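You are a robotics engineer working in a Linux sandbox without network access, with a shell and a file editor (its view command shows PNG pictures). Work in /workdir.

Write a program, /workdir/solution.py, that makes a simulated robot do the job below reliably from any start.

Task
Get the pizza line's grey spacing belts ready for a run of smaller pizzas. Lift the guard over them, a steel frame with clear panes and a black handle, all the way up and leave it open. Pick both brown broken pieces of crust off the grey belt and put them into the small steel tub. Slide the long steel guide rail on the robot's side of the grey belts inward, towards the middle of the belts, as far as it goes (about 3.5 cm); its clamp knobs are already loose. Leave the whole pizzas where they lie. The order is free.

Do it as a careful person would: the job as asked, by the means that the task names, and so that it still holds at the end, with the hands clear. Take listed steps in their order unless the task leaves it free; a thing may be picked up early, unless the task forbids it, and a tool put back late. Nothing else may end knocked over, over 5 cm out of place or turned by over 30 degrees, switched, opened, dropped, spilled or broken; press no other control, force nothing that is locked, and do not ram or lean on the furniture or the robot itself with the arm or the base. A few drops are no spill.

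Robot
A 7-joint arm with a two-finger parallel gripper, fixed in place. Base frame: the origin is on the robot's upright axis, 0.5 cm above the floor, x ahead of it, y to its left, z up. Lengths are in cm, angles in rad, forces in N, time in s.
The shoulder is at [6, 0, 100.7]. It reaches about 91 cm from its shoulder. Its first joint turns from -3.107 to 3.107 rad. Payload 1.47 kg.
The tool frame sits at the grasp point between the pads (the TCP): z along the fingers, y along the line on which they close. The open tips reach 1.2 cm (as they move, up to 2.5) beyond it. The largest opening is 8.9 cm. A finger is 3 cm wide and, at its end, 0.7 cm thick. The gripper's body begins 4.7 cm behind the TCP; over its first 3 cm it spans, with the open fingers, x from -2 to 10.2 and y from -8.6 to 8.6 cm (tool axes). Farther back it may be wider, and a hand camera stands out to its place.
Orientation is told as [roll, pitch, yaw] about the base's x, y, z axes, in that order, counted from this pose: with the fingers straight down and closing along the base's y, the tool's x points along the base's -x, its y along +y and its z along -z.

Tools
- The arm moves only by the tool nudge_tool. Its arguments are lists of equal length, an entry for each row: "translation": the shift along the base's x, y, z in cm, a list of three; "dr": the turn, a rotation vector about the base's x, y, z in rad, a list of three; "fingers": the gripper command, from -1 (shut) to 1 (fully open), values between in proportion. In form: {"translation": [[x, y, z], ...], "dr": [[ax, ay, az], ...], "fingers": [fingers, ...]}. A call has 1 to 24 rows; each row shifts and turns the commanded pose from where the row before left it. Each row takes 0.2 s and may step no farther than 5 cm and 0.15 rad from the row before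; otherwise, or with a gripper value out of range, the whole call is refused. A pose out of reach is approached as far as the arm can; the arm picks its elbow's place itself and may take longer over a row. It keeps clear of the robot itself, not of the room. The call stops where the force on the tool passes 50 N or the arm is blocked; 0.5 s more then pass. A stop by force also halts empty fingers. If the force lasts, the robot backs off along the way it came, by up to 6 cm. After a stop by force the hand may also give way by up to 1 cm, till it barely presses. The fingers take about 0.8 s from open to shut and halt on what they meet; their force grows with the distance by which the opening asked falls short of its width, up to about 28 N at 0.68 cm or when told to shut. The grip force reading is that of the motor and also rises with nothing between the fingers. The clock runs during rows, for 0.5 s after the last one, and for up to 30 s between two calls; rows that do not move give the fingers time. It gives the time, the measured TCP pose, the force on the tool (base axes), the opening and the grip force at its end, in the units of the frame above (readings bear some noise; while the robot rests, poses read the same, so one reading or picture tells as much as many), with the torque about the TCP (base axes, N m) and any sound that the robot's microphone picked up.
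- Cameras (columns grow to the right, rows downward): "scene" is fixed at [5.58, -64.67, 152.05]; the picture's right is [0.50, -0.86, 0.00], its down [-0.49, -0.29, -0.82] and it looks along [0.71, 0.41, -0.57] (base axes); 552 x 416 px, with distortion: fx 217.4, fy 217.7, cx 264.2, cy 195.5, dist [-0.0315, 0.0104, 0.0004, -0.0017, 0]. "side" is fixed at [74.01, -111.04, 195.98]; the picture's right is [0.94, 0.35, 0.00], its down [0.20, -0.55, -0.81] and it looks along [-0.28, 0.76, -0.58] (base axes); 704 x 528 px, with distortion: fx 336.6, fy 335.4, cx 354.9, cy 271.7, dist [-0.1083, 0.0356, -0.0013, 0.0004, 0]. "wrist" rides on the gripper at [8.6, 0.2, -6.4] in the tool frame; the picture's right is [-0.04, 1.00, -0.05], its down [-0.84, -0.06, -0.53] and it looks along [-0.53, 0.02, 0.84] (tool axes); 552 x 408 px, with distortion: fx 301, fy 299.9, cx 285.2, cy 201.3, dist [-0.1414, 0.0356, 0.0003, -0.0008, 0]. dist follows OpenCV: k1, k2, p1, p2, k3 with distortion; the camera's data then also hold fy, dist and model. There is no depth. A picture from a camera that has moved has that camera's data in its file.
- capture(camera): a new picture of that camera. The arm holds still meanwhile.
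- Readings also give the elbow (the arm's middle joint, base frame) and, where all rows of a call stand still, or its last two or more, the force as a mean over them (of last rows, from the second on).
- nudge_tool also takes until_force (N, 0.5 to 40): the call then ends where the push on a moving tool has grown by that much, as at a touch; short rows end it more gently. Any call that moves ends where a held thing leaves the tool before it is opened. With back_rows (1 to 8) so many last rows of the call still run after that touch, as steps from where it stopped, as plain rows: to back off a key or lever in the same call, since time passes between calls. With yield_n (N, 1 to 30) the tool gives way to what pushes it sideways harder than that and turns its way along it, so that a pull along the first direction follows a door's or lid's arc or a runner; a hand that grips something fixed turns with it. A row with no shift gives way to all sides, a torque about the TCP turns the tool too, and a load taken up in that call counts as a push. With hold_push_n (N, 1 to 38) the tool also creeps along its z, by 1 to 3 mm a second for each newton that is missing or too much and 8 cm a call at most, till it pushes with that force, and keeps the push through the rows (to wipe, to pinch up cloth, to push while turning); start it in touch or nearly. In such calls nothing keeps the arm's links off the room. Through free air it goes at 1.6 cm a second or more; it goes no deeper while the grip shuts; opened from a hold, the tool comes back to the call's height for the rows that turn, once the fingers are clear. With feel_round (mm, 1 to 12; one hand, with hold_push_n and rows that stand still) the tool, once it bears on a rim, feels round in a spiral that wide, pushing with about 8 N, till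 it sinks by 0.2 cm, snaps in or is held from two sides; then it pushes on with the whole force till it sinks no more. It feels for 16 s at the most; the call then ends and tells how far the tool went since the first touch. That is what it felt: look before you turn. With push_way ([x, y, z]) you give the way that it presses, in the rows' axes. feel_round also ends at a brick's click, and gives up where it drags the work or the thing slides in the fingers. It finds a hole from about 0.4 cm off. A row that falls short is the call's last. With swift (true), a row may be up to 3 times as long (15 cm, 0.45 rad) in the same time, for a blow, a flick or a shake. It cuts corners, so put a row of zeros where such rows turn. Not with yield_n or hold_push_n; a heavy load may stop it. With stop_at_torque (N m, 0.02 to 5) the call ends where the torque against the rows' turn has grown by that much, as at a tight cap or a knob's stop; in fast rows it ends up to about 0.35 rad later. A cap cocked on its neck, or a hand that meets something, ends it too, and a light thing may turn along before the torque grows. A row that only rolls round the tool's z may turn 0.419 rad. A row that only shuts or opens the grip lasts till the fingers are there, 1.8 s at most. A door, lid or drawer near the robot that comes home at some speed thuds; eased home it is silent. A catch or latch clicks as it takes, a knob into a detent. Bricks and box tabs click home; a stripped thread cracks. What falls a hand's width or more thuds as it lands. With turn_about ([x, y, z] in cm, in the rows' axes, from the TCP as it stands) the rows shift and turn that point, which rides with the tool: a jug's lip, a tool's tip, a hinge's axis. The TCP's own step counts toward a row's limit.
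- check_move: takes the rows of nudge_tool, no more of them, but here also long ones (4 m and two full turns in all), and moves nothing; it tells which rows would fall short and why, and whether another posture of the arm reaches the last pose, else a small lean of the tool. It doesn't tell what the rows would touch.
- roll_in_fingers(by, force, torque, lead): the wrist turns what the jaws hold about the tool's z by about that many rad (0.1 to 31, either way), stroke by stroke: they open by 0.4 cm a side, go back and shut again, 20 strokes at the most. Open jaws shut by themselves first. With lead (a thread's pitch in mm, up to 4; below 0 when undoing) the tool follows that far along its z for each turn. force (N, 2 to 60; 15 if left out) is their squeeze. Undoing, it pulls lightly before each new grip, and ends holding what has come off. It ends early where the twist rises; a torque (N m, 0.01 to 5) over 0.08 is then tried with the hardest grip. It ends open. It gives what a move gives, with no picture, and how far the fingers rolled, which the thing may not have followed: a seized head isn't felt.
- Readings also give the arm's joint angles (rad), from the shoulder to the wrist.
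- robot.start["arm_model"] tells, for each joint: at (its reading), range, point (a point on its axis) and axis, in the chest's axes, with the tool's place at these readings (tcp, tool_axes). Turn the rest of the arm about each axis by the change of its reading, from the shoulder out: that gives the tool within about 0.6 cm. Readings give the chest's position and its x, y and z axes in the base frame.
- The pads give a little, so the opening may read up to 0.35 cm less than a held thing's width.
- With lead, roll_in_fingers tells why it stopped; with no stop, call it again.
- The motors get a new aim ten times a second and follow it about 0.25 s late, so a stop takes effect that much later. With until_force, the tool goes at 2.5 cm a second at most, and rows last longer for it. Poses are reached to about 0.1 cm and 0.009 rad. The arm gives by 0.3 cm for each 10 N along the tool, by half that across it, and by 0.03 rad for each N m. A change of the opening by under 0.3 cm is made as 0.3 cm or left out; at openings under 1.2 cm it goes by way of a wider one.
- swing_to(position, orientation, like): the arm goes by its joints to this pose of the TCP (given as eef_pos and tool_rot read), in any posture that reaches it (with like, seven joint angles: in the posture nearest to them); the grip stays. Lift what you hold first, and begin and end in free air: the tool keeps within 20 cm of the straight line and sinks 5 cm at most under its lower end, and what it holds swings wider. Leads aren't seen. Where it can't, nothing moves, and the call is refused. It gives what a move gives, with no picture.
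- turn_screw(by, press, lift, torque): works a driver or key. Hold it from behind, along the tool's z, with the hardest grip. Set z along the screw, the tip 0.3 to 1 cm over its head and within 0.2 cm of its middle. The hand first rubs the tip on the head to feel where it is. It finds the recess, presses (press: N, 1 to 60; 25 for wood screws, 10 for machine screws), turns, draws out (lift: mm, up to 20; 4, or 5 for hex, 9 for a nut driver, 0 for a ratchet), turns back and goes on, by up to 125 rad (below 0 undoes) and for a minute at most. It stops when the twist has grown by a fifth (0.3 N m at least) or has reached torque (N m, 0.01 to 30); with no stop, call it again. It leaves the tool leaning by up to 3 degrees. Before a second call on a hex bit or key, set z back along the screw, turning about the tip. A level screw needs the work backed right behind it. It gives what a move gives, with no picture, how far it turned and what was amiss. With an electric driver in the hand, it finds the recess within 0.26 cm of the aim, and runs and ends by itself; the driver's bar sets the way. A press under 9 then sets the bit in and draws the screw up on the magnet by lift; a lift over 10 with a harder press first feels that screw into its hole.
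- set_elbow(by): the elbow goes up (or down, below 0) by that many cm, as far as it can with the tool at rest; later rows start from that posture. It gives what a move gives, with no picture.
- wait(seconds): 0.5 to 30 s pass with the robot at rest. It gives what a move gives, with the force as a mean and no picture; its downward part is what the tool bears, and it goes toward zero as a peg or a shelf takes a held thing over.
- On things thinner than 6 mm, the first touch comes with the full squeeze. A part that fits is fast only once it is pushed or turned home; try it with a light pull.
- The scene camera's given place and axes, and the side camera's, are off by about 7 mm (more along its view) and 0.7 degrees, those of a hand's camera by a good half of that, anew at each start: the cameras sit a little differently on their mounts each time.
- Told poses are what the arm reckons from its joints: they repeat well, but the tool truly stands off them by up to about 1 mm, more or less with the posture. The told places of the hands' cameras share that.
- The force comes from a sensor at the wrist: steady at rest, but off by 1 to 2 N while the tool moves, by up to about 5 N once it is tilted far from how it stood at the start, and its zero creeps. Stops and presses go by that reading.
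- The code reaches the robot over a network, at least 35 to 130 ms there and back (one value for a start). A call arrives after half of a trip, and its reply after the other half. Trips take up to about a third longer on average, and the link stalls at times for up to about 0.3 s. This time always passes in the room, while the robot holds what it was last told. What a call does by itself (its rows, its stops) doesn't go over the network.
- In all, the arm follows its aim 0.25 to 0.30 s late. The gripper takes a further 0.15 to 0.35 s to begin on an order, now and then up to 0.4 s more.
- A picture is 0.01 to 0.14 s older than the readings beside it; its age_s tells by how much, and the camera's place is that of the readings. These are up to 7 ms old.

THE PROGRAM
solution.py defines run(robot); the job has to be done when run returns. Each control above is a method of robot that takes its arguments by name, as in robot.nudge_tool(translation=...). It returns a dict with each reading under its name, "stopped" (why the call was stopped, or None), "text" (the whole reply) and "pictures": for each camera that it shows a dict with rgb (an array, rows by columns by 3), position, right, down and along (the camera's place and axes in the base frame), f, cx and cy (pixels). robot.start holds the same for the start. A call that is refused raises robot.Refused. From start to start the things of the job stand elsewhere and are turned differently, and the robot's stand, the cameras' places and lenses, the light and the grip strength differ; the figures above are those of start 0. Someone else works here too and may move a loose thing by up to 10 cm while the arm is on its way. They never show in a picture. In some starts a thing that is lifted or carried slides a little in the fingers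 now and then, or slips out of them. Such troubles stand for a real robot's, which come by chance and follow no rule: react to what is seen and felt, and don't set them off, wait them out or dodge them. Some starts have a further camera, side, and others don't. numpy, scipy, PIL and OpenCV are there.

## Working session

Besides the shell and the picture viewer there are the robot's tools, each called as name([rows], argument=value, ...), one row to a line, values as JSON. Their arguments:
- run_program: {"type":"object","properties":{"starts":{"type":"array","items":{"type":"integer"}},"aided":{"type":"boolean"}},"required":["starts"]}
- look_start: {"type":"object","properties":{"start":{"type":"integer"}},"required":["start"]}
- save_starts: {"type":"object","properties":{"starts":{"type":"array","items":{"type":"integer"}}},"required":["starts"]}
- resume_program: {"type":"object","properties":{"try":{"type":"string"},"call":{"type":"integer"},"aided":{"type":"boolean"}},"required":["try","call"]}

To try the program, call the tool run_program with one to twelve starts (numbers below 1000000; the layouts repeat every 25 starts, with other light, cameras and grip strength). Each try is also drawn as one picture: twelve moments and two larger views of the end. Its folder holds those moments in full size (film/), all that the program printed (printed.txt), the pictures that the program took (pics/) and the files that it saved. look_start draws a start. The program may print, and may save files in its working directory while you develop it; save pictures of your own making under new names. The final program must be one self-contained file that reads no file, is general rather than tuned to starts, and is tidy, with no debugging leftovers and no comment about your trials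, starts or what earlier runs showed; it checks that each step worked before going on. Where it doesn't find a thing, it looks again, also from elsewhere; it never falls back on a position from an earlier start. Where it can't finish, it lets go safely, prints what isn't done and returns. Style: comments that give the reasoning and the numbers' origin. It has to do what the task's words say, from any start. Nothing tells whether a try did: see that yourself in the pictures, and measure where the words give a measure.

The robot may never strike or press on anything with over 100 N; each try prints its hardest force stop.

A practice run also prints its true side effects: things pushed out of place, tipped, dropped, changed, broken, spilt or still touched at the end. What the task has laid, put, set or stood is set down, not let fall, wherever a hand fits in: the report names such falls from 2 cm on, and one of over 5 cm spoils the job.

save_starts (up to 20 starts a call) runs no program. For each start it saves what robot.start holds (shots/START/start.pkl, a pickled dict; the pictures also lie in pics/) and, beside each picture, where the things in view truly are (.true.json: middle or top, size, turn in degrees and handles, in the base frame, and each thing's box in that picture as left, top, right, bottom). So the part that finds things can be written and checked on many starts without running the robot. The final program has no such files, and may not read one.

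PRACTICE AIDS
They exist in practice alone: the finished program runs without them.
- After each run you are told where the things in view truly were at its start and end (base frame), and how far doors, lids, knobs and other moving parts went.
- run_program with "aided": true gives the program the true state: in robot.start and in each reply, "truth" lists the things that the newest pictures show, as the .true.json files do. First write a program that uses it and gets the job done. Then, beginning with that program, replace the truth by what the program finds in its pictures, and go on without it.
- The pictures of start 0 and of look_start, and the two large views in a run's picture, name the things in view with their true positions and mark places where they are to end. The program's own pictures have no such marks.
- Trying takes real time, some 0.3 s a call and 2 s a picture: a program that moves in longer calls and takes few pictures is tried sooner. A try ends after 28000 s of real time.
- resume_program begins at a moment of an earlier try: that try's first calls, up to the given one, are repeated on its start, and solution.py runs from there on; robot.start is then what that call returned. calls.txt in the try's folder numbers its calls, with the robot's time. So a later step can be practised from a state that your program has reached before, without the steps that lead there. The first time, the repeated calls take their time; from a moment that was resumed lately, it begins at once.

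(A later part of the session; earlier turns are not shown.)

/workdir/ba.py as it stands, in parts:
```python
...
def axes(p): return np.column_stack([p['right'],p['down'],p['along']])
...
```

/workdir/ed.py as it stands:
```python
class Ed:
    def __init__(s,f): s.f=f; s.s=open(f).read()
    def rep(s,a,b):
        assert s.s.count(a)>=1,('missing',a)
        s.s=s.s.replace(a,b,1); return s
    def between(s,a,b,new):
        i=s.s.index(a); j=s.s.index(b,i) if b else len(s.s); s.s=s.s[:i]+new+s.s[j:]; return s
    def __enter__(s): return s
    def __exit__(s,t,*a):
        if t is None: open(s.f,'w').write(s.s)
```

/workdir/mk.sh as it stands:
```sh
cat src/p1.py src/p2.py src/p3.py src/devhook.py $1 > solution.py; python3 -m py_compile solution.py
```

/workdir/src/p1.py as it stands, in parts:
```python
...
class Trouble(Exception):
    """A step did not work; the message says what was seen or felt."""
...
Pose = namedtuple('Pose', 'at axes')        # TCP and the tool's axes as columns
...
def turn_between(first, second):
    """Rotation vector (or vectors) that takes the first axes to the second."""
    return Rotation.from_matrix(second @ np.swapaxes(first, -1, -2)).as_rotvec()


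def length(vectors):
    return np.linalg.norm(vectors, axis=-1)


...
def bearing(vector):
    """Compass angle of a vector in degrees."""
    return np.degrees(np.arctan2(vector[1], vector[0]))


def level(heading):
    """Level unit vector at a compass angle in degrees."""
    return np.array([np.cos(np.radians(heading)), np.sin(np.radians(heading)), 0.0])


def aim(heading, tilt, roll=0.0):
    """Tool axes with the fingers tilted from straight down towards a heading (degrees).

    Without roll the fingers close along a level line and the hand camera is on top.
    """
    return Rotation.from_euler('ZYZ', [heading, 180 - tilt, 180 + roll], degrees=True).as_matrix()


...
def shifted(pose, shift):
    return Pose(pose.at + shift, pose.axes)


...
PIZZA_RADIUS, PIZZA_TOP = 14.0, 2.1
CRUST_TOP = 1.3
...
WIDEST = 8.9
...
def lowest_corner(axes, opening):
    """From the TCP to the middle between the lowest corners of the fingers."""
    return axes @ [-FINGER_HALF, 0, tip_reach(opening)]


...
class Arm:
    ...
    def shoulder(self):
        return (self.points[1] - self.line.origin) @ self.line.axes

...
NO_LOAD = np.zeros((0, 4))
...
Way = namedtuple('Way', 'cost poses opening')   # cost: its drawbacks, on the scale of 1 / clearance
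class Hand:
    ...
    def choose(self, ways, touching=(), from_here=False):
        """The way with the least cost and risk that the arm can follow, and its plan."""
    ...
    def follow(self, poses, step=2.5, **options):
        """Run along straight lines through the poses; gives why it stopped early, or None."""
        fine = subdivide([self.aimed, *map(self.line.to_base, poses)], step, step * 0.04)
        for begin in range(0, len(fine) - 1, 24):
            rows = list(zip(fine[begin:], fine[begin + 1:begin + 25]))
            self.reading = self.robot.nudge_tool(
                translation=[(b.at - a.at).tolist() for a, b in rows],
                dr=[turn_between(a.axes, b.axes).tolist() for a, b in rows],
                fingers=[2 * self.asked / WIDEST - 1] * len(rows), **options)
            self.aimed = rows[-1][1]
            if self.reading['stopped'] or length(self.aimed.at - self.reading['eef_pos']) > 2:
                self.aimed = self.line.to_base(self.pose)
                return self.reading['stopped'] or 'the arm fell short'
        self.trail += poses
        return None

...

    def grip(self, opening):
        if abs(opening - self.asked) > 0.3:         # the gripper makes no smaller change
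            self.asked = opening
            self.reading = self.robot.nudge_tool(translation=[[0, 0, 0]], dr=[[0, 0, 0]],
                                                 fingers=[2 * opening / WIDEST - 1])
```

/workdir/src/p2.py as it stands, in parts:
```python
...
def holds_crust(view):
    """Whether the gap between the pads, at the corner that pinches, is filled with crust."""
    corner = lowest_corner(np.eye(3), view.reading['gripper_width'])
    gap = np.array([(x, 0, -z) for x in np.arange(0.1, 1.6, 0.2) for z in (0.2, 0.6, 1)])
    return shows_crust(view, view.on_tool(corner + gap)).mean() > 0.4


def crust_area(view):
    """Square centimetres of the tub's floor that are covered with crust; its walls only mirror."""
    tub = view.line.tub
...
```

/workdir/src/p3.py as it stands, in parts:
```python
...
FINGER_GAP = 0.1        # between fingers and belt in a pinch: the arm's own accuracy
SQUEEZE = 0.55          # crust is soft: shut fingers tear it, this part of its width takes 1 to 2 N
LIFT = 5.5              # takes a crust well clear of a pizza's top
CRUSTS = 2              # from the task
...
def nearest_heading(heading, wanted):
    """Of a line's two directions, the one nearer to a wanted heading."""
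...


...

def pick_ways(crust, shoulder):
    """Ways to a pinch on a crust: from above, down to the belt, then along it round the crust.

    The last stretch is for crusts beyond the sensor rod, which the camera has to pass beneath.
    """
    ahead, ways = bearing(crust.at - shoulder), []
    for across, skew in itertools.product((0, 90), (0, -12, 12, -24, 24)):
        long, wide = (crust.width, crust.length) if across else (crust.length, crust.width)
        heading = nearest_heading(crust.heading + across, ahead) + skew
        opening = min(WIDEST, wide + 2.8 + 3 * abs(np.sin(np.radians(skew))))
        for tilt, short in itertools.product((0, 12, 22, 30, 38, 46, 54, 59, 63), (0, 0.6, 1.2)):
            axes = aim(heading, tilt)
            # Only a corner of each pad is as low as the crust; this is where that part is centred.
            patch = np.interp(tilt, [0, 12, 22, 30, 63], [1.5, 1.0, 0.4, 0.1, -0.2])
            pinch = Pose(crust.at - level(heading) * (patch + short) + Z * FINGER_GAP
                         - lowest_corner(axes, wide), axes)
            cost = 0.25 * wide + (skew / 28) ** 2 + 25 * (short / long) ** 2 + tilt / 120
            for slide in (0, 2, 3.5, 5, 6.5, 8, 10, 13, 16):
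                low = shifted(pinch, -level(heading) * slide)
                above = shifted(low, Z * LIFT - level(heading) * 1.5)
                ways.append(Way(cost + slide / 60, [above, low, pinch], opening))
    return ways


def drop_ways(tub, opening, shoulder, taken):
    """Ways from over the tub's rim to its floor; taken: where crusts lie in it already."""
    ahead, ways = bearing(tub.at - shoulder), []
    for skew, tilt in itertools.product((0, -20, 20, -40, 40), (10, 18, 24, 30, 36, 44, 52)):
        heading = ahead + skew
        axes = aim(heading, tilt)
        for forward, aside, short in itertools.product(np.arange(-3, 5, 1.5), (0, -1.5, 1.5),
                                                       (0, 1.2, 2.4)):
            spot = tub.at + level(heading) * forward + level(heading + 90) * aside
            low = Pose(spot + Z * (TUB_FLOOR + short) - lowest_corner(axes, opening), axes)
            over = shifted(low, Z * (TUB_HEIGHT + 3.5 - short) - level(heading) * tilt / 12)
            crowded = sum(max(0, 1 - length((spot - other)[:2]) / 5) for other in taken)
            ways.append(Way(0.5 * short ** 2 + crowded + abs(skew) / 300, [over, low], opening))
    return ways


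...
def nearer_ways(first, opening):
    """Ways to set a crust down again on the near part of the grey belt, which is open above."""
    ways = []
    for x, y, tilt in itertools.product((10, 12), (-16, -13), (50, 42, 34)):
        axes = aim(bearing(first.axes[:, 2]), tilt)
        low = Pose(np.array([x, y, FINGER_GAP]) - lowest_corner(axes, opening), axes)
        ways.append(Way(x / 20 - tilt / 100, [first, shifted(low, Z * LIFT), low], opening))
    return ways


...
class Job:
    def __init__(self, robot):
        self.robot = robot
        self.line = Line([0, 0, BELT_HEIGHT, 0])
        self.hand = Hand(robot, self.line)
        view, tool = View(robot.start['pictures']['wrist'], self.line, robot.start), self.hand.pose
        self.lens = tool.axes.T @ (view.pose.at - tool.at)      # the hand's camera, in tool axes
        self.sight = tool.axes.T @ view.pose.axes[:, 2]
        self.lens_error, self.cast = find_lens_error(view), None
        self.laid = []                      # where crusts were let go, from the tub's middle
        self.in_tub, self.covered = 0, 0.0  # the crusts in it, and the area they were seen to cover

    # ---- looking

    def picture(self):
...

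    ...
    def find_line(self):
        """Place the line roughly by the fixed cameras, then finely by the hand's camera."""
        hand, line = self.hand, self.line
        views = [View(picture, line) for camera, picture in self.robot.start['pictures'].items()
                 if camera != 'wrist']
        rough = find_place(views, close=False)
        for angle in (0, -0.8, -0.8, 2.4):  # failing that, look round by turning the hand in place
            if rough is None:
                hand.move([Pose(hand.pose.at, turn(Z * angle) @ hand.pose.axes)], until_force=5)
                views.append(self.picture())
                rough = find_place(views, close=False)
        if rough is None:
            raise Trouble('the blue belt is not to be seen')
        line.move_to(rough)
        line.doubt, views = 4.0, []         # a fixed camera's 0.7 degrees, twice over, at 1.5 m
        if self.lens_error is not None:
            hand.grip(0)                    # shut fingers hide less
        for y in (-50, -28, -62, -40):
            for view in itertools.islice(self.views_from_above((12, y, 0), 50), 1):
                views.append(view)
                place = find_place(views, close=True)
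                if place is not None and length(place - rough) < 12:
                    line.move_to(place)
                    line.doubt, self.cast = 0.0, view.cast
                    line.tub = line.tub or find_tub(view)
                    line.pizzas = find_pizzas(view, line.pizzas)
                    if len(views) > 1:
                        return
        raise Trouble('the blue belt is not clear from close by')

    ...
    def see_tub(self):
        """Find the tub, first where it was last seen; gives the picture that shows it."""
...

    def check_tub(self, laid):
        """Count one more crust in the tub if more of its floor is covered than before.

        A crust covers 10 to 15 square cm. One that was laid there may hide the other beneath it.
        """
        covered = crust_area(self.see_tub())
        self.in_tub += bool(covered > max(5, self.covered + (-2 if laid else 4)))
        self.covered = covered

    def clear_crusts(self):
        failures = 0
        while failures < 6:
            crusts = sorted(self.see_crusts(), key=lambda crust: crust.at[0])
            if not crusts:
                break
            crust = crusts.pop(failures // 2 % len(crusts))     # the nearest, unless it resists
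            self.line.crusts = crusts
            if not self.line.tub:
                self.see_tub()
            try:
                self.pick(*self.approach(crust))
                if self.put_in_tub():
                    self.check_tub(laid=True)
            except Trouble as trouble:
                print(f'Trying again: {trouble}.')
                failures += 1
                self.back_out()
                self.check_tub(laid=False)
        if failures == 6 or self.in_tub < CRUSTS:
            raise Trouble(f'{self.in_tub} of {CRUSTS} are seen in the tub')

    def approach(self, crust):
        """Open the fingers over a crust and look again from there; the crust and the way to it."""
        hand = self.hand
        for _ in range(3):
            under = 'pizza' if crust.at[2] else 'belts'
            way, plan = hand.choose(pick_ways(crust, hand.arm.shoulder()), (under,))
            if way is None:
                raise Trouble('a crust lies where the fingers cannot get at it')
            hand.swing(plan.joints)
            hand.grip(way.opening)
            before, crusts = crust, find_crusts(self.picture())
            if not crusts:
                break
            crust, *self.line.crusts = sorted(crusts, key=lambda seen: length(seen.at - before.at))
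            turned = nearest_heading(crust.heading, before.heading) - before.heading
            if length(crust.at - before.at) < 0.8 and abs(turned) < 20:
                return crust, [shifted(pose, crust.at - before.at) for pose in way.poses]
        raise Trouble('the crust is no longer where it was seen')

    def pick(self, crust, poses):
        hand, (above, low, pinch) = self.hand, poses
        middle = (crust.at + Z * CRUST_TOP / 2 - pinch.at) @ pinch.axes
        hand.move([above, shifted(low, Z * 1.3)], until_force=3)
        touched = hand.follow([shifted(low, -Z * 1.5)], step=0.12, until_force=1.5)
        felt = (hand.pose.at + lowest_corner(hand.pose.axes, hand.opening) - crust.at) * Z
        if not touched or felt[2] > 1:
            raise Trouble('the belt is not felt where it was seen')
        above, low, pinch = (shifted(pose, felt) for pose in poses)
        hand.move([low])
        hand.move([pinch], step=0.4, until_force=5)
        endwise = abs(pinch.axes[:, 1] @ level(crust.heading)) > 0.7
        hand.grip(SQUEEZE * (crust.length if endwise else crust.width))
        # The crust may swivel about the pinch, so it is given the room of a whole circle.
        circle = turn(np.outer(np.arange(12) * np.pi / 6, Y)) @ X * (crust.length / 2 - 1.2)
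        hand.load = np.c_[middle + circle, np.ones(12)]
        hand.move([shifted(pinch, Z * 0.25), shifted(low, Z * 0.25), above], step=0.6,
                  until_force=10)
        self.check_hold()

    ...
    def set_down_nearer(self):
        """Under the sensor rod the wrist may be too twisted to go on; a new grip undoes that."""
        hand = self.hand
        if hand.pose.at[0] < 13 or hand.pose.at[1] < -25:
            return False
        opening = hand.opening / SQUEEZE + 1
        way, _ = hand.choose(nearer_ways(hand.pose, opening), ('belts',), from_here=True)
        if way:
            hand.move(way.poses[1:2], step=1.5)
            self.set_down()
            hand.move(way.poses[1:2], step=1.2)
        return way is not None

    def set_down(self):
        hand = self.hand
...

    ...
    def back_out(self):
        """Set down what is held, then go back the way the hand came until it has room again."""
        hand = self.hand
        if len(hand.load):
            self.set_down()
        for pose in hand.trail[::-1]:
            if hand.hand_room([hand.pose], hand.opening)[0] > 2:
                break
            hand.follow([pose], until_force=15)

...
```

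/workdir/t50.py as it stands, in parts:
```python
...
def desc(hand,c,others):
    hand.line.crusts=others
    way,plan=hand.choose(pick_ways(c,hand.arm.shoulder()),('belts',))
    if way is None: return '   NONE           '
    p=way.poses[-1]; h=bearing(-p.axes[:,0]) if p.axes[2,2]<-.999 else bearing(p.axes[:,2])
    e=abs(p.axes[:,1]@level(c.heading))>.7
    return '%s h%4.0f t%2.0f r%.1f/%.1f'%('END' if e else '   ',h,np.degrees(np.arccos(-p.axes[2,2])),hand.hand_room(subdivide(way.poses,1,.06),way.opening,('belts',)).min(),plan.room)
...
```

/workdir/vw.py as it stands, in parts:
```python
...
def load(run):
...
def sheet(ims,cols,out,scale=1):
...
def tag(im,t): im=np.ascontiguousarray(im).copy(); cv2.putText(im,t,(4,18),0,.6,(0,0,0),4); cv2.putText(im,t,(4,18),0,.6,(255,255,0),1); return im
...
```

```bash
cd /workdir && python3 - <<'EOF'
from ed import Ed
with Ed('src/p3.py') as e:
    e.rep("under = 'pizza' if crust.at[2] else 'belts'","under = 'pizza' if crust.at[2] > PIZZA_TOP / 2 else 'belts'")
    e.rep("SQUEEZE = 0.55          # crust is soft: shut fingers tear it, this part of its width takes 1 to 2 N\n",
          "SQUEEZE = 0.45          # crust is soft and tears: giving by this part of its width takes 1 to 2 N\nRELEASE = 2.2           # opens the fingers by that squeeze and 0.5 cm more on either side\n")
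    e.rep("- lowest_corner(axes, wide), axes)","- lowest_corner(axes, wide - SQUEEZE * crust.width), axes)")
    e.rep("hand.grip(SQUEEZE * (crust.length if endwise else crust.width))","hand.grip((crust.length if endwise else crust.width) - SQUEEZE * crust.width)")
    e.rep("axes = aim(bearing(first.axes[:, 2]), tilt)","axes = aim(bearing(first.axes[:, 0]), tilt)")
    e.s=e.s.replace("hand.opening / SQUEEZE + 1","hand.opening + RELEASE")
    e.between("    def check_tub(self, laid):","    def clear_crusts",'''    def check_tub(self, laid):
        """Count one more crust in the tub if more of its floor is covered than before.

        A crust covers 10 to 15 square cm. One that was laid there may hide the other beneath it;
        that is believed only as long as it is not found anywhere else.
        """
        covered = crust_area(self.see_tub())
        more = bool(covered > self.covered + 4.5)
        self.in_tub += more
        self.stacked, self.covered = laid and not more, covered

''')
    e.rep("        if failures == 6 or self.in_tub < CRUSTS:","        if failures == 6 or self.in_tub + self.stacked < CRUSTS:")
    e.rep('''they were seen to cover
''','''they were seen to cover
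        self.stacked = False                # whether one more may lie on top of those
''')
    e.rep('''        if len(hand.load):
            self.set_down()
''','''        if len(hand.load) and holds_crust(self.picture()):
            self.set_down()
        hand.load = NO_LOAD
''')
with Ed('src/p1.py') as e:
    e.rep('''    def grip(self, opening):
''','''    def grip(self, opening):
        opening = min(opening, WIDEST)
''')
EOF
cat > src/x_end.py <<'EOF'

# prefer the endwise pinch (development)
_pw=pick_ways
def pick_ways(crust,shoulder):
    return [w._replace(cost=w.cost+(0 if abs(w.poses[-1].axes[:,1]@level(crust.heading))>.7 else 4)) for w in _pw(crust,shoulder)]
EOF
sh mk.sh src/x_end.py; sed -i "s/    off.log=lambda.*/    off.log=lambda *a,show=False:out.append(' '.join(map(str,a))) if show else None/" fake.py; OMP_NUM_THREADS=1 python3 fake.py | cut -c1-160 | awk '{printf "%s; ", $0}'
```

```text
ok    0 z14 x9 7s  ; ok    1 z14 x9 7s  ; ok    2 z14 x9 7s  ; ok    3 z14 x9 7s  ; ok    4 z14 x9 7s  ; ok    5 z14 x9 7s  ; ok    6 z14 x8 6s  ; ok    7 z14 x7 12s nearer True picked at [ 10.   -16.01   0.  ] 25 4.9 3 ; ok    8 z14 x9 7s  ; ok    9 z14 x3 8s  ; ok   10 z14 x7 7s  ; ok   11 z14 x7 8s  ; ok   12 z14 x7 11s nearer True picked at [ 10.   -16.01   0.  ] 25 4.9 3 ; ok   13 z14 x7 8s  ; ok   14 z14 x9 7s  ; ok   15 z14 x0 7s  ; ok   16 z14 x9 7s  ; ok   17 z14 x9 7s  ; ok   18 z14 x9 7s  ; ok   19 z15 x5 10s  ; ok   20 z14 x7 7s  ; ok   21 z14 x7 11s nearer True picked at [ 10.   -16.02   0.  ] 25 4.9 3 ; ok   22 z14 x9 7s  ; ok   23 z14 x9 7s  ; ok   24 z14 x7 7s  ; 
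```

run_program(starts=[619,707,712,713], aided=true)

```text
start 619: the program ran to its end; ended at 241 s after 114 calls; force stops 0; side effects: none; picture: runs/024_start619/film.png
truly, at the start (base frame, cm): guard lid middle [92.3, 12.0, 115.3], turned to -0.0 degrees (shut 0.0, open 52.0); piece of crust middle [56.2, -28.7, 90.6]; scrap tub middle [14.8, -64.0, 93.8], turned 59.0 degrees; piece of crust middle [63.0, -37.4, 90.5]; aisle side guide rail middle [76.5, 11.2, 96.8], slid to 0.0 (shut 0.0, open 3.5); aisle side entry clamp knob middle [54.9, -12.1, 106.7], turned to 180.0 degrees (shut 0.0, open 180.0)
truly, at the end (base frame, cm): guard lid middle [99.9, 5.2, 158.7], turned to 52.0 degrees (shut 0.0, open 52.0); piece of crust middle [17.6, -66.7, 91.0]; scrap tub middle [14.8, -64.0, 93.8], turned 59.0 degrees; piece of crust middle [13.8, -64.4, 90.9]; aisle side guide rail middle [79.1, 8.8, 96.8], slid to 3.5 (shut 0.0, open 3.5)
truly, parts that move: guard lid turns from 0 (shut) to 52 (open) degrees: -0 at the start, -0 to 52 on the way, 52 at the end; aisle side guide rail slides from 0 (shut) to 35 (open) mm: 0 at the start, 0 to 35 on the way, 35 at the end; aisle side entry clamp knob turns from 0 (shut) to 180 (open) degrees: 180 at the start, 180 to 180 on the way, 180 at the end; second air knob turns from 0 (shut) to 270 (open) degrees: 180 at the start, 180 to 180 on the way, 180 at the end; first air knob turns from 0 (shut) to 270 (open) degrees: 180 at the start, 180 to 180 on the way, 180 at the end; cabinet side entry clamp knob turns from 0 (shut) to 180 (open) degrees: 0 at the start, 0 to 0 on the way, 0 at the end
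REFUSED swing_to [ 1.26 -0.1   0.04  1.47 -2.23  2.1  -0.56]
TROUBLE 33 no room for the arm there
REFUSED swing_to [ 1.39 -0.21 -0.14  1.61 -1.93  1.81 -0.72]
cpu 26 t 241.1 calls 112
place error [ 0.02 -0.44  0.39] 0.1

start 707: the program ran to its end; ended at 561 s after 287 calls; force stops 0; side effects: none; picture: runs/024_start707/film.png
truly, at the start (base frame, cm): guard lid middle [107.7, 18.6, 115.0], turned to -0.0 degrees (shut 0.0, open 52.0); piece of crust middle [71.2, -21.8, 90.3]; scrap tub middle [31.6, -63.1, 93.4], turned -33.0 degrees; piece of crust middle [78.0, -30.6, 90.2]; aisle side guide rail middle [92.0, 17.8, 96.5], slid to 0.0 (shut 0.0, open 3.5); aisle side entry clamp knob middle [70.1, -5.2, 106.4], turned to 180.0 degrees (shut 0.0, open 180.0)
truly, at the end (base frame, cm): guard lid middle [115.3, 11.6, 158.4], turned to 52.0 degrees (shut 0.0, open 52.0); piece of crust middle [31.9, -64.9, 91.4]; scrap tub middle [31.6, -63.1, 93.4], turned -33.0 degrees; piece of crust middle [30.6, -63.4, 90.7]; aisle side guide rail middle [94.6, 15.5, 96.5], slid to 3.5 (shut 0.0, open 3.5)
truly, parts that move: guard lid turns from 0 (shut) to 52 (open) degrees: -0 at the start, -0 to 52 on the way, 52 at the end; aisle side guide rail slides from 0 (shut) to 35 (open) mm: 0 at the start, 0 to 35 on the way, 35 at the end; aisle side entry clamp knob turns from 0 (shut) to 180 (open) degrees: 180 at the start, 180 to 180 on the way, 180 at the end; first air knob turns from 0 (shut) to 270 (open) degrees: 180 at the start, 180 to 180 on the way, 180 at the end; second air knob turns from 0 (shut) to 270 (open) degrees: 180 at the start, 180 to 180 on the way, 180 at the end; cabinet side entry clamp knob turns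 from 0 (shut) to 180 (open) degrees: 0 at the start, 0 to 0 on the way, 0 at the end
TROUBLE 49 the crust is not between the fingers
Trying again: the crust is not between the fingers.
picked at [ 11.81 -17.4   -0.  ] -161 6.2 3.0
TROUBLE 67 the crust is not between the fingers
Trying again: the crust is not between the fingers.
picked at [ 11.17 -16.32  -0.  ] -165 6.0 2.9
TROUBLE 121 the crust is not between the fingers
Trying again: the crust is not between the fingers.
picked at [ 11.2  -16.31  -0.  ] 166 6.0 2.9
TROUBLE 133 the belt is not felt where it was seen
Trying again: the belt is not felt where it was seen.
picked at [ 11.19 -16.33  -0.  ] 166 6.0 2.9
TROUBLE 149 the belt is not felt where it was seen
Trying again: the belt is not felt where it was seen.
picked at [ 11.19 -16.34  -0.  ] 166 5.9 2.9
TROUBLE 165 the belt is not felt where it was seen
Trying again: the belt is not felt where it was seen.
TROUBLE 172 1 of 2 are seen in the tub
picked at [ 11.19 -16.33  -0.  ] 166 6.0 2.9
TROUBLE 186 the crust is not between the fingers
Trying again: the crust is not between the fingers.
picked at [ 10.96 -15.73  -0.  ] 141 6.0 2.9
TROUBLE 199 the belt is not felt where it was seen
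Trying again: the belt is not felt where it was seen.
picked at [ 11.02 -15.75  -0.  ] 140 5.9 2.9
TROUBLE 213 the belt is not felt where it was seen
Trying again: the belt is not felt where it was seen.
picked at [ 10.97 -15.73  -0.  ] 141 6.0 2.9
TROUBLE 231 the crust is not between the fingers
Trying again: the crust is not between the fingers.
picked at [ 10.89 -15.42  -0.  ] 116 6.0 2.9
cpu 52 t 561.0 calls 287
place error [-0.11 -0.83  0.43] 0.37

start 712: the program ran to its end; ended at 372 s after 220 calls; force stops 0; side effects: none; picture: runs/024_start712/film.png
truly, at the start (base frame, cm): guard lid middle [109.1, 11.8, 116.2], turned to -0.0 degrees (shut 0.0, open 52.0); piece of crust middle [69.2, -25.3, 91.4]; scrap tub middle [28.5, -63.7, 94.7], turned -107.0 degrees; piece of crust middle [75.1, -34.6, 91.3]; aisle side guide rail middle [93.4, 12.4, 97.6], slid to 0.0 (shut 0.0, open 3.5); aisle side entry clamp knob middle [69.5, -8.7, 107.6], turned to 180.0 degrees (shut 0.0, open 180.0)
truly, at the end (base frame, cm): guard lid middle [116.0, 4.2, 159.5], turned to 52.0 degrees (shut 0.0, open 52.0); piece of crust middle [69.2, -25.3, 91.4]; scrap tub middle [28.5, -63.7, 94.7], turned -107.0 degrees; piece of crust middle [28.5, -64.4, 91.8]; aisle side guide rail middle [95.7, 9.8, 97.6], slid to 3.5 (shut 0.0, open 3.5)
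truly, parts that move: guard lid turns from 0 (shut) to 52 (open) degrees: -0 at the start, -0 to 52 on the way, 52 at the end; aisle side guide rail slides from 0 (shut) to 35 (open) mm: 0 at the start, 0 to 35 on the way, 35 at the end; aisle side entry clamp knob turns from 0 (shut) to 180 (open) degrees: 180 at the start, 180 to 180 on the way, 180 at the end; first air knob turns from 0 (shut) to 270 (open) degrees: 180 at the start, 180 to 180 on the way, 180 at the end; second air knob turns from 0 (shut) to 270 (open) degrees: 180 at the start, 180 to 180 on the way, 180 at the end; cabinet side entry clamp knob turns from 0 (shut) to 180 (open) degrees: 0 at the start, 0 to 0 on the way, 0 at the end
TROUBLE 36 the crust is no longer where it was seen
Trying again: the crust is no longer where it was seen.
TROUBLE 49 the crust is no longer where it was seen
Trying again: the crust is no longer where it was seen.
TROUBLE 87 the crust is no longer where it was seen
Trying again: the crust is no longer where it was seen.
TROUBLE 100 the crust is no longer where it was seen
Trying again: the crust is no longer where it was seen.
TROUBLE 112 the crust is no longer where it was seen
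Trying again: the crust is no longer where it was seen.
TROUBLE 125 the crust is no longer where it was seen
Trying again: the crust is no longer where it was seen.
TROUBLE 130 1 of 2 are seen in the tub
TROUBLE 137 the crust is no longer where it was seen
Trying again: the crust is no longer where it was seen.
TROUBLE 149 the crust is no longer where it was seen
Trying again: the crust is no longer where it was seen.
TROUBLE 162 the crust is no longer where it was seen
Trying again: the crust is no longer where it was seen.
TROUBLE 175 the crust is no longer where it was seen
Trying again: the crust is no longer where it was seen.
TROUBLE 187 the crust is no longer where it was seen
Trying again: the crust is no longer where it was seen.
TROUBLE 200 the crust is no longer where it was seen
Trying again: the crust is no longer where it was seen.
TROUBLE 206 1 of 2 are seen in the tub
Not done: putting the crusts into the tub; 1 of 2 are seen in the tub.
cpu 42 t 371.9 calls 220
place error [ 0.04 -0.69  0.13] -0.25

start 713: the program ran to its end; ended at 243 s after 113 calls; force stops 0; side effects: none; picture: runs/024_start713/film.png
truly, at the start (base frame, cm): guard lid middle [106.7, 11.5, 115.1], turned to -0.0 degrees (shut 0.0, open 52.0); piece of crust middle [70.0, -28.8, 90.4]; scrap tub middle [33.0, -72.8, 93.6], turned 44.0 degrees; piece of crust middle [76.8, -37.6, 90.3]; aisle side guide rail middle [90.9, 10.8, 96.5], slid to 0.0 (shut 0.0, open 3.5)
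truly, at the end (base frame, cm): guard lid middle [114.2, 4.5, 158.5], turned to 52.0 degrees (shut 0.0, open 52.0); piece of crust middle [32.9, -75.5, 90.7]; scrap tub middle [33.0, -72.8, 93.6], turned 44.0 degrees; piece of crust middle [31.9, -71.6, 90.7]; aisle side guide rail middle [93.5, 8.5, 96.5], slid to 3.5 (shut 0.0, open 3.5)
truly, parts that move: guard lid turns from 0 (shut) to 52 (open) degrees: -0 at the start, -0 to 52 on the way, 52 at the end; aisle side guide rail slides from 0 (shut) to 35 (open) mm: 0 at the start, 0 to 35 on the way, 35 at the end; aisle side entry clamp knob turns from 0 (shut) to 180 (open) degrees: 180 at the start, 180 to 180 on the way, 180 at the end; first air knob turns from 0 (shut) to 270 (open) degrees: 180 at the start, 180 to 180 on the way, 180 at the end; second air knob turns from 0 (shut) to 270 (open) degrees: 180 at the start, 180 to 180 on the way, 180 at the end; cabinet side entry clamp knob turns from 0 (shut) to 180 (open) degrees: 0 at the start, 0 to 0 on the way, 0 at the end; crumb drawer slides from 0 (shut) to 740 (open) mm: 0 at the start, 0 to 0 on the way, 0 at the end
TROUBLE 42 the crust is not between the fingers
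Trying again: the crust is not between the fingers.
picked at [ 11.23 -15.43  -0.  ] -174 6.5 2.8
cpu 22 t 243.1 calls 113
place error [ 0.82  0.07 -0.02] -0.84
```

```bash
cd /workdir && python3 - <<'EOF'
from vw import *
ims=[]
for r,ns in (('runs/024_start712',(36,49)),('runs/024_start707',range(36,135))):
    ims+=[tag(v['picture']['rgb'],'%s %s %d'%(v['run'],v['label'],v['n'])) for v in load(r) if v['n'] in ns and v['label'] in('close','held')]
print(len(ims)); sheet(ims[:1]+ims[2:6]+ims[-3:],4,'tmp/z.png',.75)
EOF
awk '/^129 /,/^135 /' runs/024_start707/spy.txt | sed 's/ q\[[^]]*\]//; s/nudge_tool/n/; s/until_force/uf/' | cut -c1-130;  awk '/^33 /,/^37 /' runs/024_start712/spy.txt | cut -c1-150
```

```text
11
129 swing_to  t271 p[ 10.68 -18.76   8.54] F[ 0.   0.6 -0.7] w4.74 g0
130 n  t273 p[ 10.7  -18.76   8.54] F[-0.   0.5 -0.6] w8.84 g0
131 capture {'camera': 'wrist'} close cpu26
      picked at [ 11.2  -16.31  -0.  ] 166 6.0 2.9
132 n {'uf': 3} t275 p[ 11.13 -17.06   4.35] F[ 0.   0.6 -0.4] w8.84 g0
133 n {'uf': 1.5} t281 p[ 11.18 -17.11   1.49] F[-0.   0.9 -0.4] w8.88 g0
      TROUBLE 133 the belt is not felt where it was seen
134 n {'uf': 15} t282 p[ 11.18 -17.11   1.52] F[ 0.   0.8 -0.5] w8.88 g0
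135 n {'uf': 15} t283 p[ 11.15 -17.08   4.28] F[ 0.2  0.6 -0.5] w8.88 g0
33 swing_to  t74 p[  8.53 -19.76  15.51] F[ 0.1 -0.1  0. ] w2.53 g0 q[-0.46  0.12 -0.05  1.79  0.09  0.78 -0.64]
34 swing_to  t76 p[ 11.31 -20.35   8.27] F[-0.3 -0.3 -0.1] w2.53 g0 q[-0.59  0.52  0.02  1.3   0.19  1.25 -1.26]
35 nudge_tool  t78 p[ 11.34 -20.43   8.17] F[-0.3 -0.1  0.1] w8.90 g0 q[-0.59  0.52  0.02  1.3   0.2   1.25 -1.26]
36 capture {'camera': 'wrist'} close cpu8
      TROUBLE 36 the crust is no longer where it was seen
37 nudge_tool {'until_force': 15} t79 p[ 11.29 -20.31   8.3 ] F[-0.3 -0.4 -0.2] w8.90 g0 q[-0.59  0.52  0.02  1.3   0.19  1.25 -1.26]
```

View /workdir/tmp/z.png

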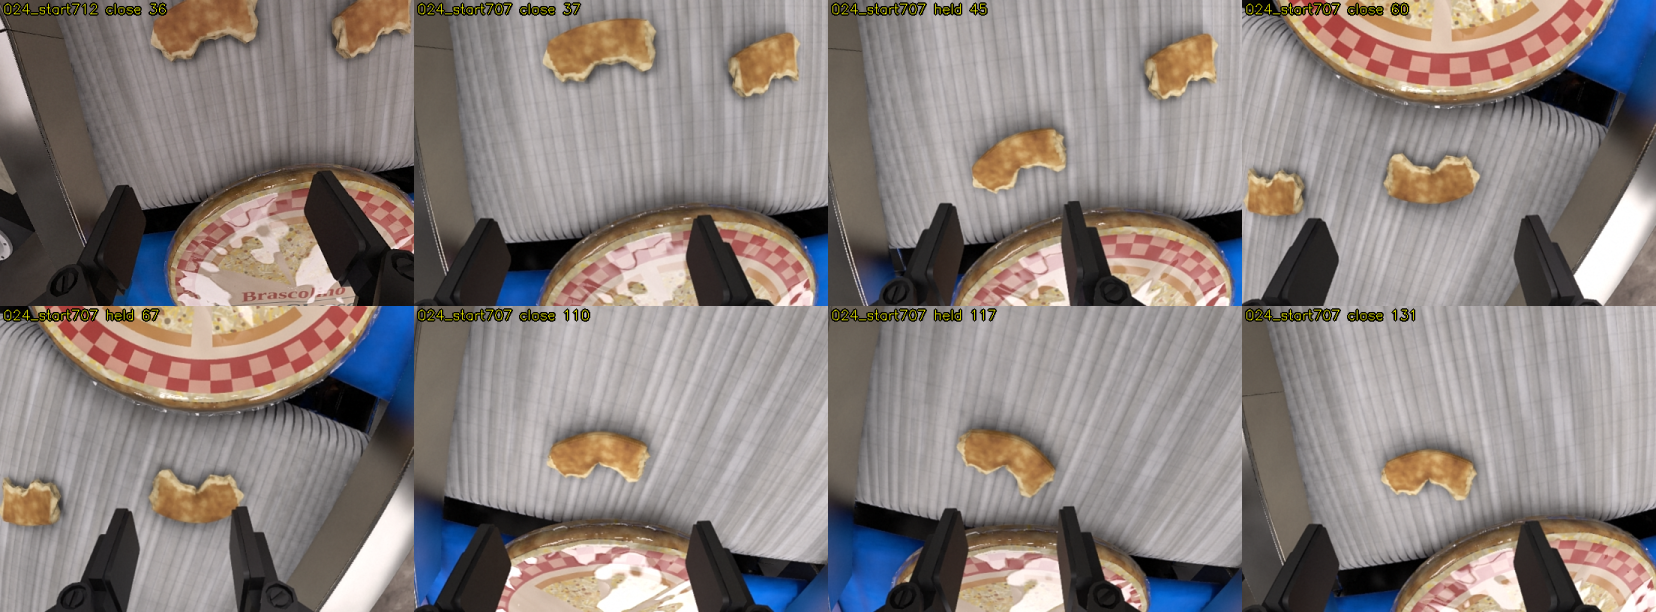

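```bash
cd /workdir && python3 - <<'EOF'
from ed import Ed
with Ed('src/p3.py') as e:
    e.between("def pick_ways(crust, shoulder):","def drop_ways",'''def pick_ways(crust, shoulder, tried):
    """Ways to a pinch on a crust: from above, down to the belt, then along it round the crust.

    The last stretch is for crusts beyond the sensor rod, which the camera has to pass beneath.
    Pinched endwise a crust tends to turn out of the fingers, so that comes last, and so do
    pinches like the ones that were tried before.
    """
    ahead, ways = bearing(crust.at - shoulder), []
    tried = [pinch.axes for pinch in tried if length((pinch.at - crust.at)[:2]) < 4]
    for endwise, skew in itertools.product((False, True), (0, -12, 12, -24, 24)):
        long, wide = (crust.width, crust.length) if endwise else (crust.length, crust.width)
        heading = nearest_heading(crust.heading + 90 * endwise, ahead) + skew
        opening = min(WIDEST, wide + 2.8 + 3 * abs(np.sin(np.radians(skew))))
        far_end = crust.at + level(heading) * long / 2 + Z * CRUST_TOP
        for tilt, short in itertools.product((0, 12, 22, 30, 38, 46, 54, 59, 63), (0, 0.6, 1.2)):
            axes = aim(heading, tilt)
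            # Only a corner of each pad is as low as the crust; this is where that part is centred.
            patch = np.interp(tilt, [0, 12, 22, 30, 63], [1.5, 1.0, 0.4, 0.1, -0.2])
            pinch = Pose(crust.at - level(heading) * (patch + short) + Z * FINGER_GAP
                         - lowest_corner(axes, wide - SQUEEZE * crust.width), axes)
            cost = (2.5 * endwise + (skew / 28) ** 2 + 25 * (short / long) ** 2 + tilt / 120
                    + sum(max(0, 1 - 2 * length(turn_between(axes, old))) for old in tried))
            for slide in (0, 2, 3.5, 5, 6.5, 8, 10, 13, 16):
                low = shifted(pinch, -level(heading) * slide)
                above = shifted(low, Z * LIFT - level(heading) * 1.5)
                if (far_end - above.at) @ axes[:, 0] < 7.5:     # the picture ends at 9 cm
                    ways.append(Way(cost + slide / 60, [above, low, pinch], opening))
    return ways


''')
    e.rep('''            way, plan = hand.choose(pick_ways(crust, hand.arm.shoulder()), (under,))
            if way is None:
                raise Trouble('a crust lies where the fingers cannot get at it')
''','''            way, plan = hand.choose(pick_ways(crust, hand.arm.shoulder(), tried), (under,))
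            if way is None:
                raise Trouble('a crust lies where the fingers cannot get at it')
            self.pinches = tried + way.poses[-1:]
''')
    e.rep('''the crust and the way to it."""
        hand = self.hand
''','''the crust and the way to it."""
        hand, tried = self.hand, self.pinches
''')
    e.rep("        self.laid = []  ","        self.pinches = []                   # the poses in which crusts were gone for\n        self.laid = []  ")
    e.rep("touched = hand.follow([shifted(low, -Z * 1.5)]","touched = hand.follow([shifted(low, -Z * 2.5)]")
EOF
sed -i 's/pick_ways(c,hand.arm.shoulder())/pick_ways(c,hand.arm.shoulder(),[])/; s/h=bearing(-p.axes\[:,0\]) if.*/h=bearing(p.axes[:,0])/' t50.py; OMP_NUM_THREADS=1 python3 t50.py "[0,2,7,8,12,13,15,18,19,22]"; cat t32.py | head -30; sh mk.sh
```

```text
 0     h   4 t30 r1.7/4.0|    h   4 t38 r1.6/4.0|    h  16 t38 r1.6/4.0|    h   1 t63 r1.1/3.6|    h   1 t63 r1.1/3.3
 2     h   4 t22 r1.8/4.0|    h   4 t22 r1.8/4.0|    h   4 t22 r1.6/4.0|    h  13 t63 r1.0/4.0|    h  13 t63 r1.0/4.0
 7     h   4 t22 r1.8/4.0|    h   4 t22 r1.8/4.0|    h   4 t12 r1.6/4.0|    h  25 t63 r1.0/4.0|    h  25 t63 r1.0/4.0
 8     h   4 t30 r1.7/4.0|    h   4 t30 r1.7/4.0|    h  16 t30 r1.7/4.0|    h   1 t63 r1.0/3.6|    h   1 t63 r1.0/3.6
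12     h   4 t22 r1.8/4.0|    h   4 t12 r1.6/4.0|    h   4 t12 r1.6/4.0|    h  25 t63 r1.0/3.6|    h  25 t63 r1.0/3.5
13     h   4 t22 r1.8/4.0|    h   4 t22 r1.8/4.0|    h   4 t12 r1.6/4.0|    h  25 t63 r1.0/3.3|    h  25 t63 r1.0/3.3
15     h   4 t22 r1.8/4.0|    h   4 t22 r1.8/4.0|    h   4 t12 r1.6/4.0|    h  13 t63 r1.0/3.6|    h  13 t63 r1.0/3.2
18     h   4 t30 r1.7/4.0|    h   4 t30 r1.7/4.0|    h  16 t30 r1.7/4.0|    h  25 t63 r1.0/3.7|    h  25 t63 r1.0/3.3
19     h   4 t22 r1.8/4.0|    h   4 t12 r1.6/4.0|    h   4 t12 r1.6/4.0|    h  25 t63 r1.0/4.0|    h  25 t63 r1.0/4.0
22     h   4 t30 r1.7/4.0|    h   4 t30 r1.7/4.0|    h  16 t30 r1.7/4.0|    h  13 t63 r1.0/3.1|    h  13 t63 r1.0/3.2
# where can a crust be picked / the tub be served
from off import *
from multiprocessing import Pool
import sys
def one(a):
    s,x,y=a; line,hand=mk(s); line.guard=(52,52); line.pizzas=[np.array([16.8,-36.8,0]),np.array([19.3,14.2,0])]
    z=PIZZA_TOP if length(np.array([x,y,0])-line.pizzas[0])<14 else 0
    c=Crust(np.array([x,y,z]),25,4.9,3); t=time.process_time()
    w,p=hand.choose(pick_ways(c,hand.arm.shoulder()),('pizza' if z else 'belts',))
    return '%3.0f'%np.degrees(np.arccos(-w.poses[0].axes[2,2]*.99999)) if w else '  -'
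if __name__=='__main__':
    xs=range(5,34,3); ys=range(-3,-34,-4)
    with Pool(2) as p:
        for s in map(int,sys.argv[1:]):
            print(s,' ',*['%3d'%x for x in xs])
            for y in ys: print('%4d'%y,*p.map(one,[(s,x,y) for x in xs]),flush=True)
```

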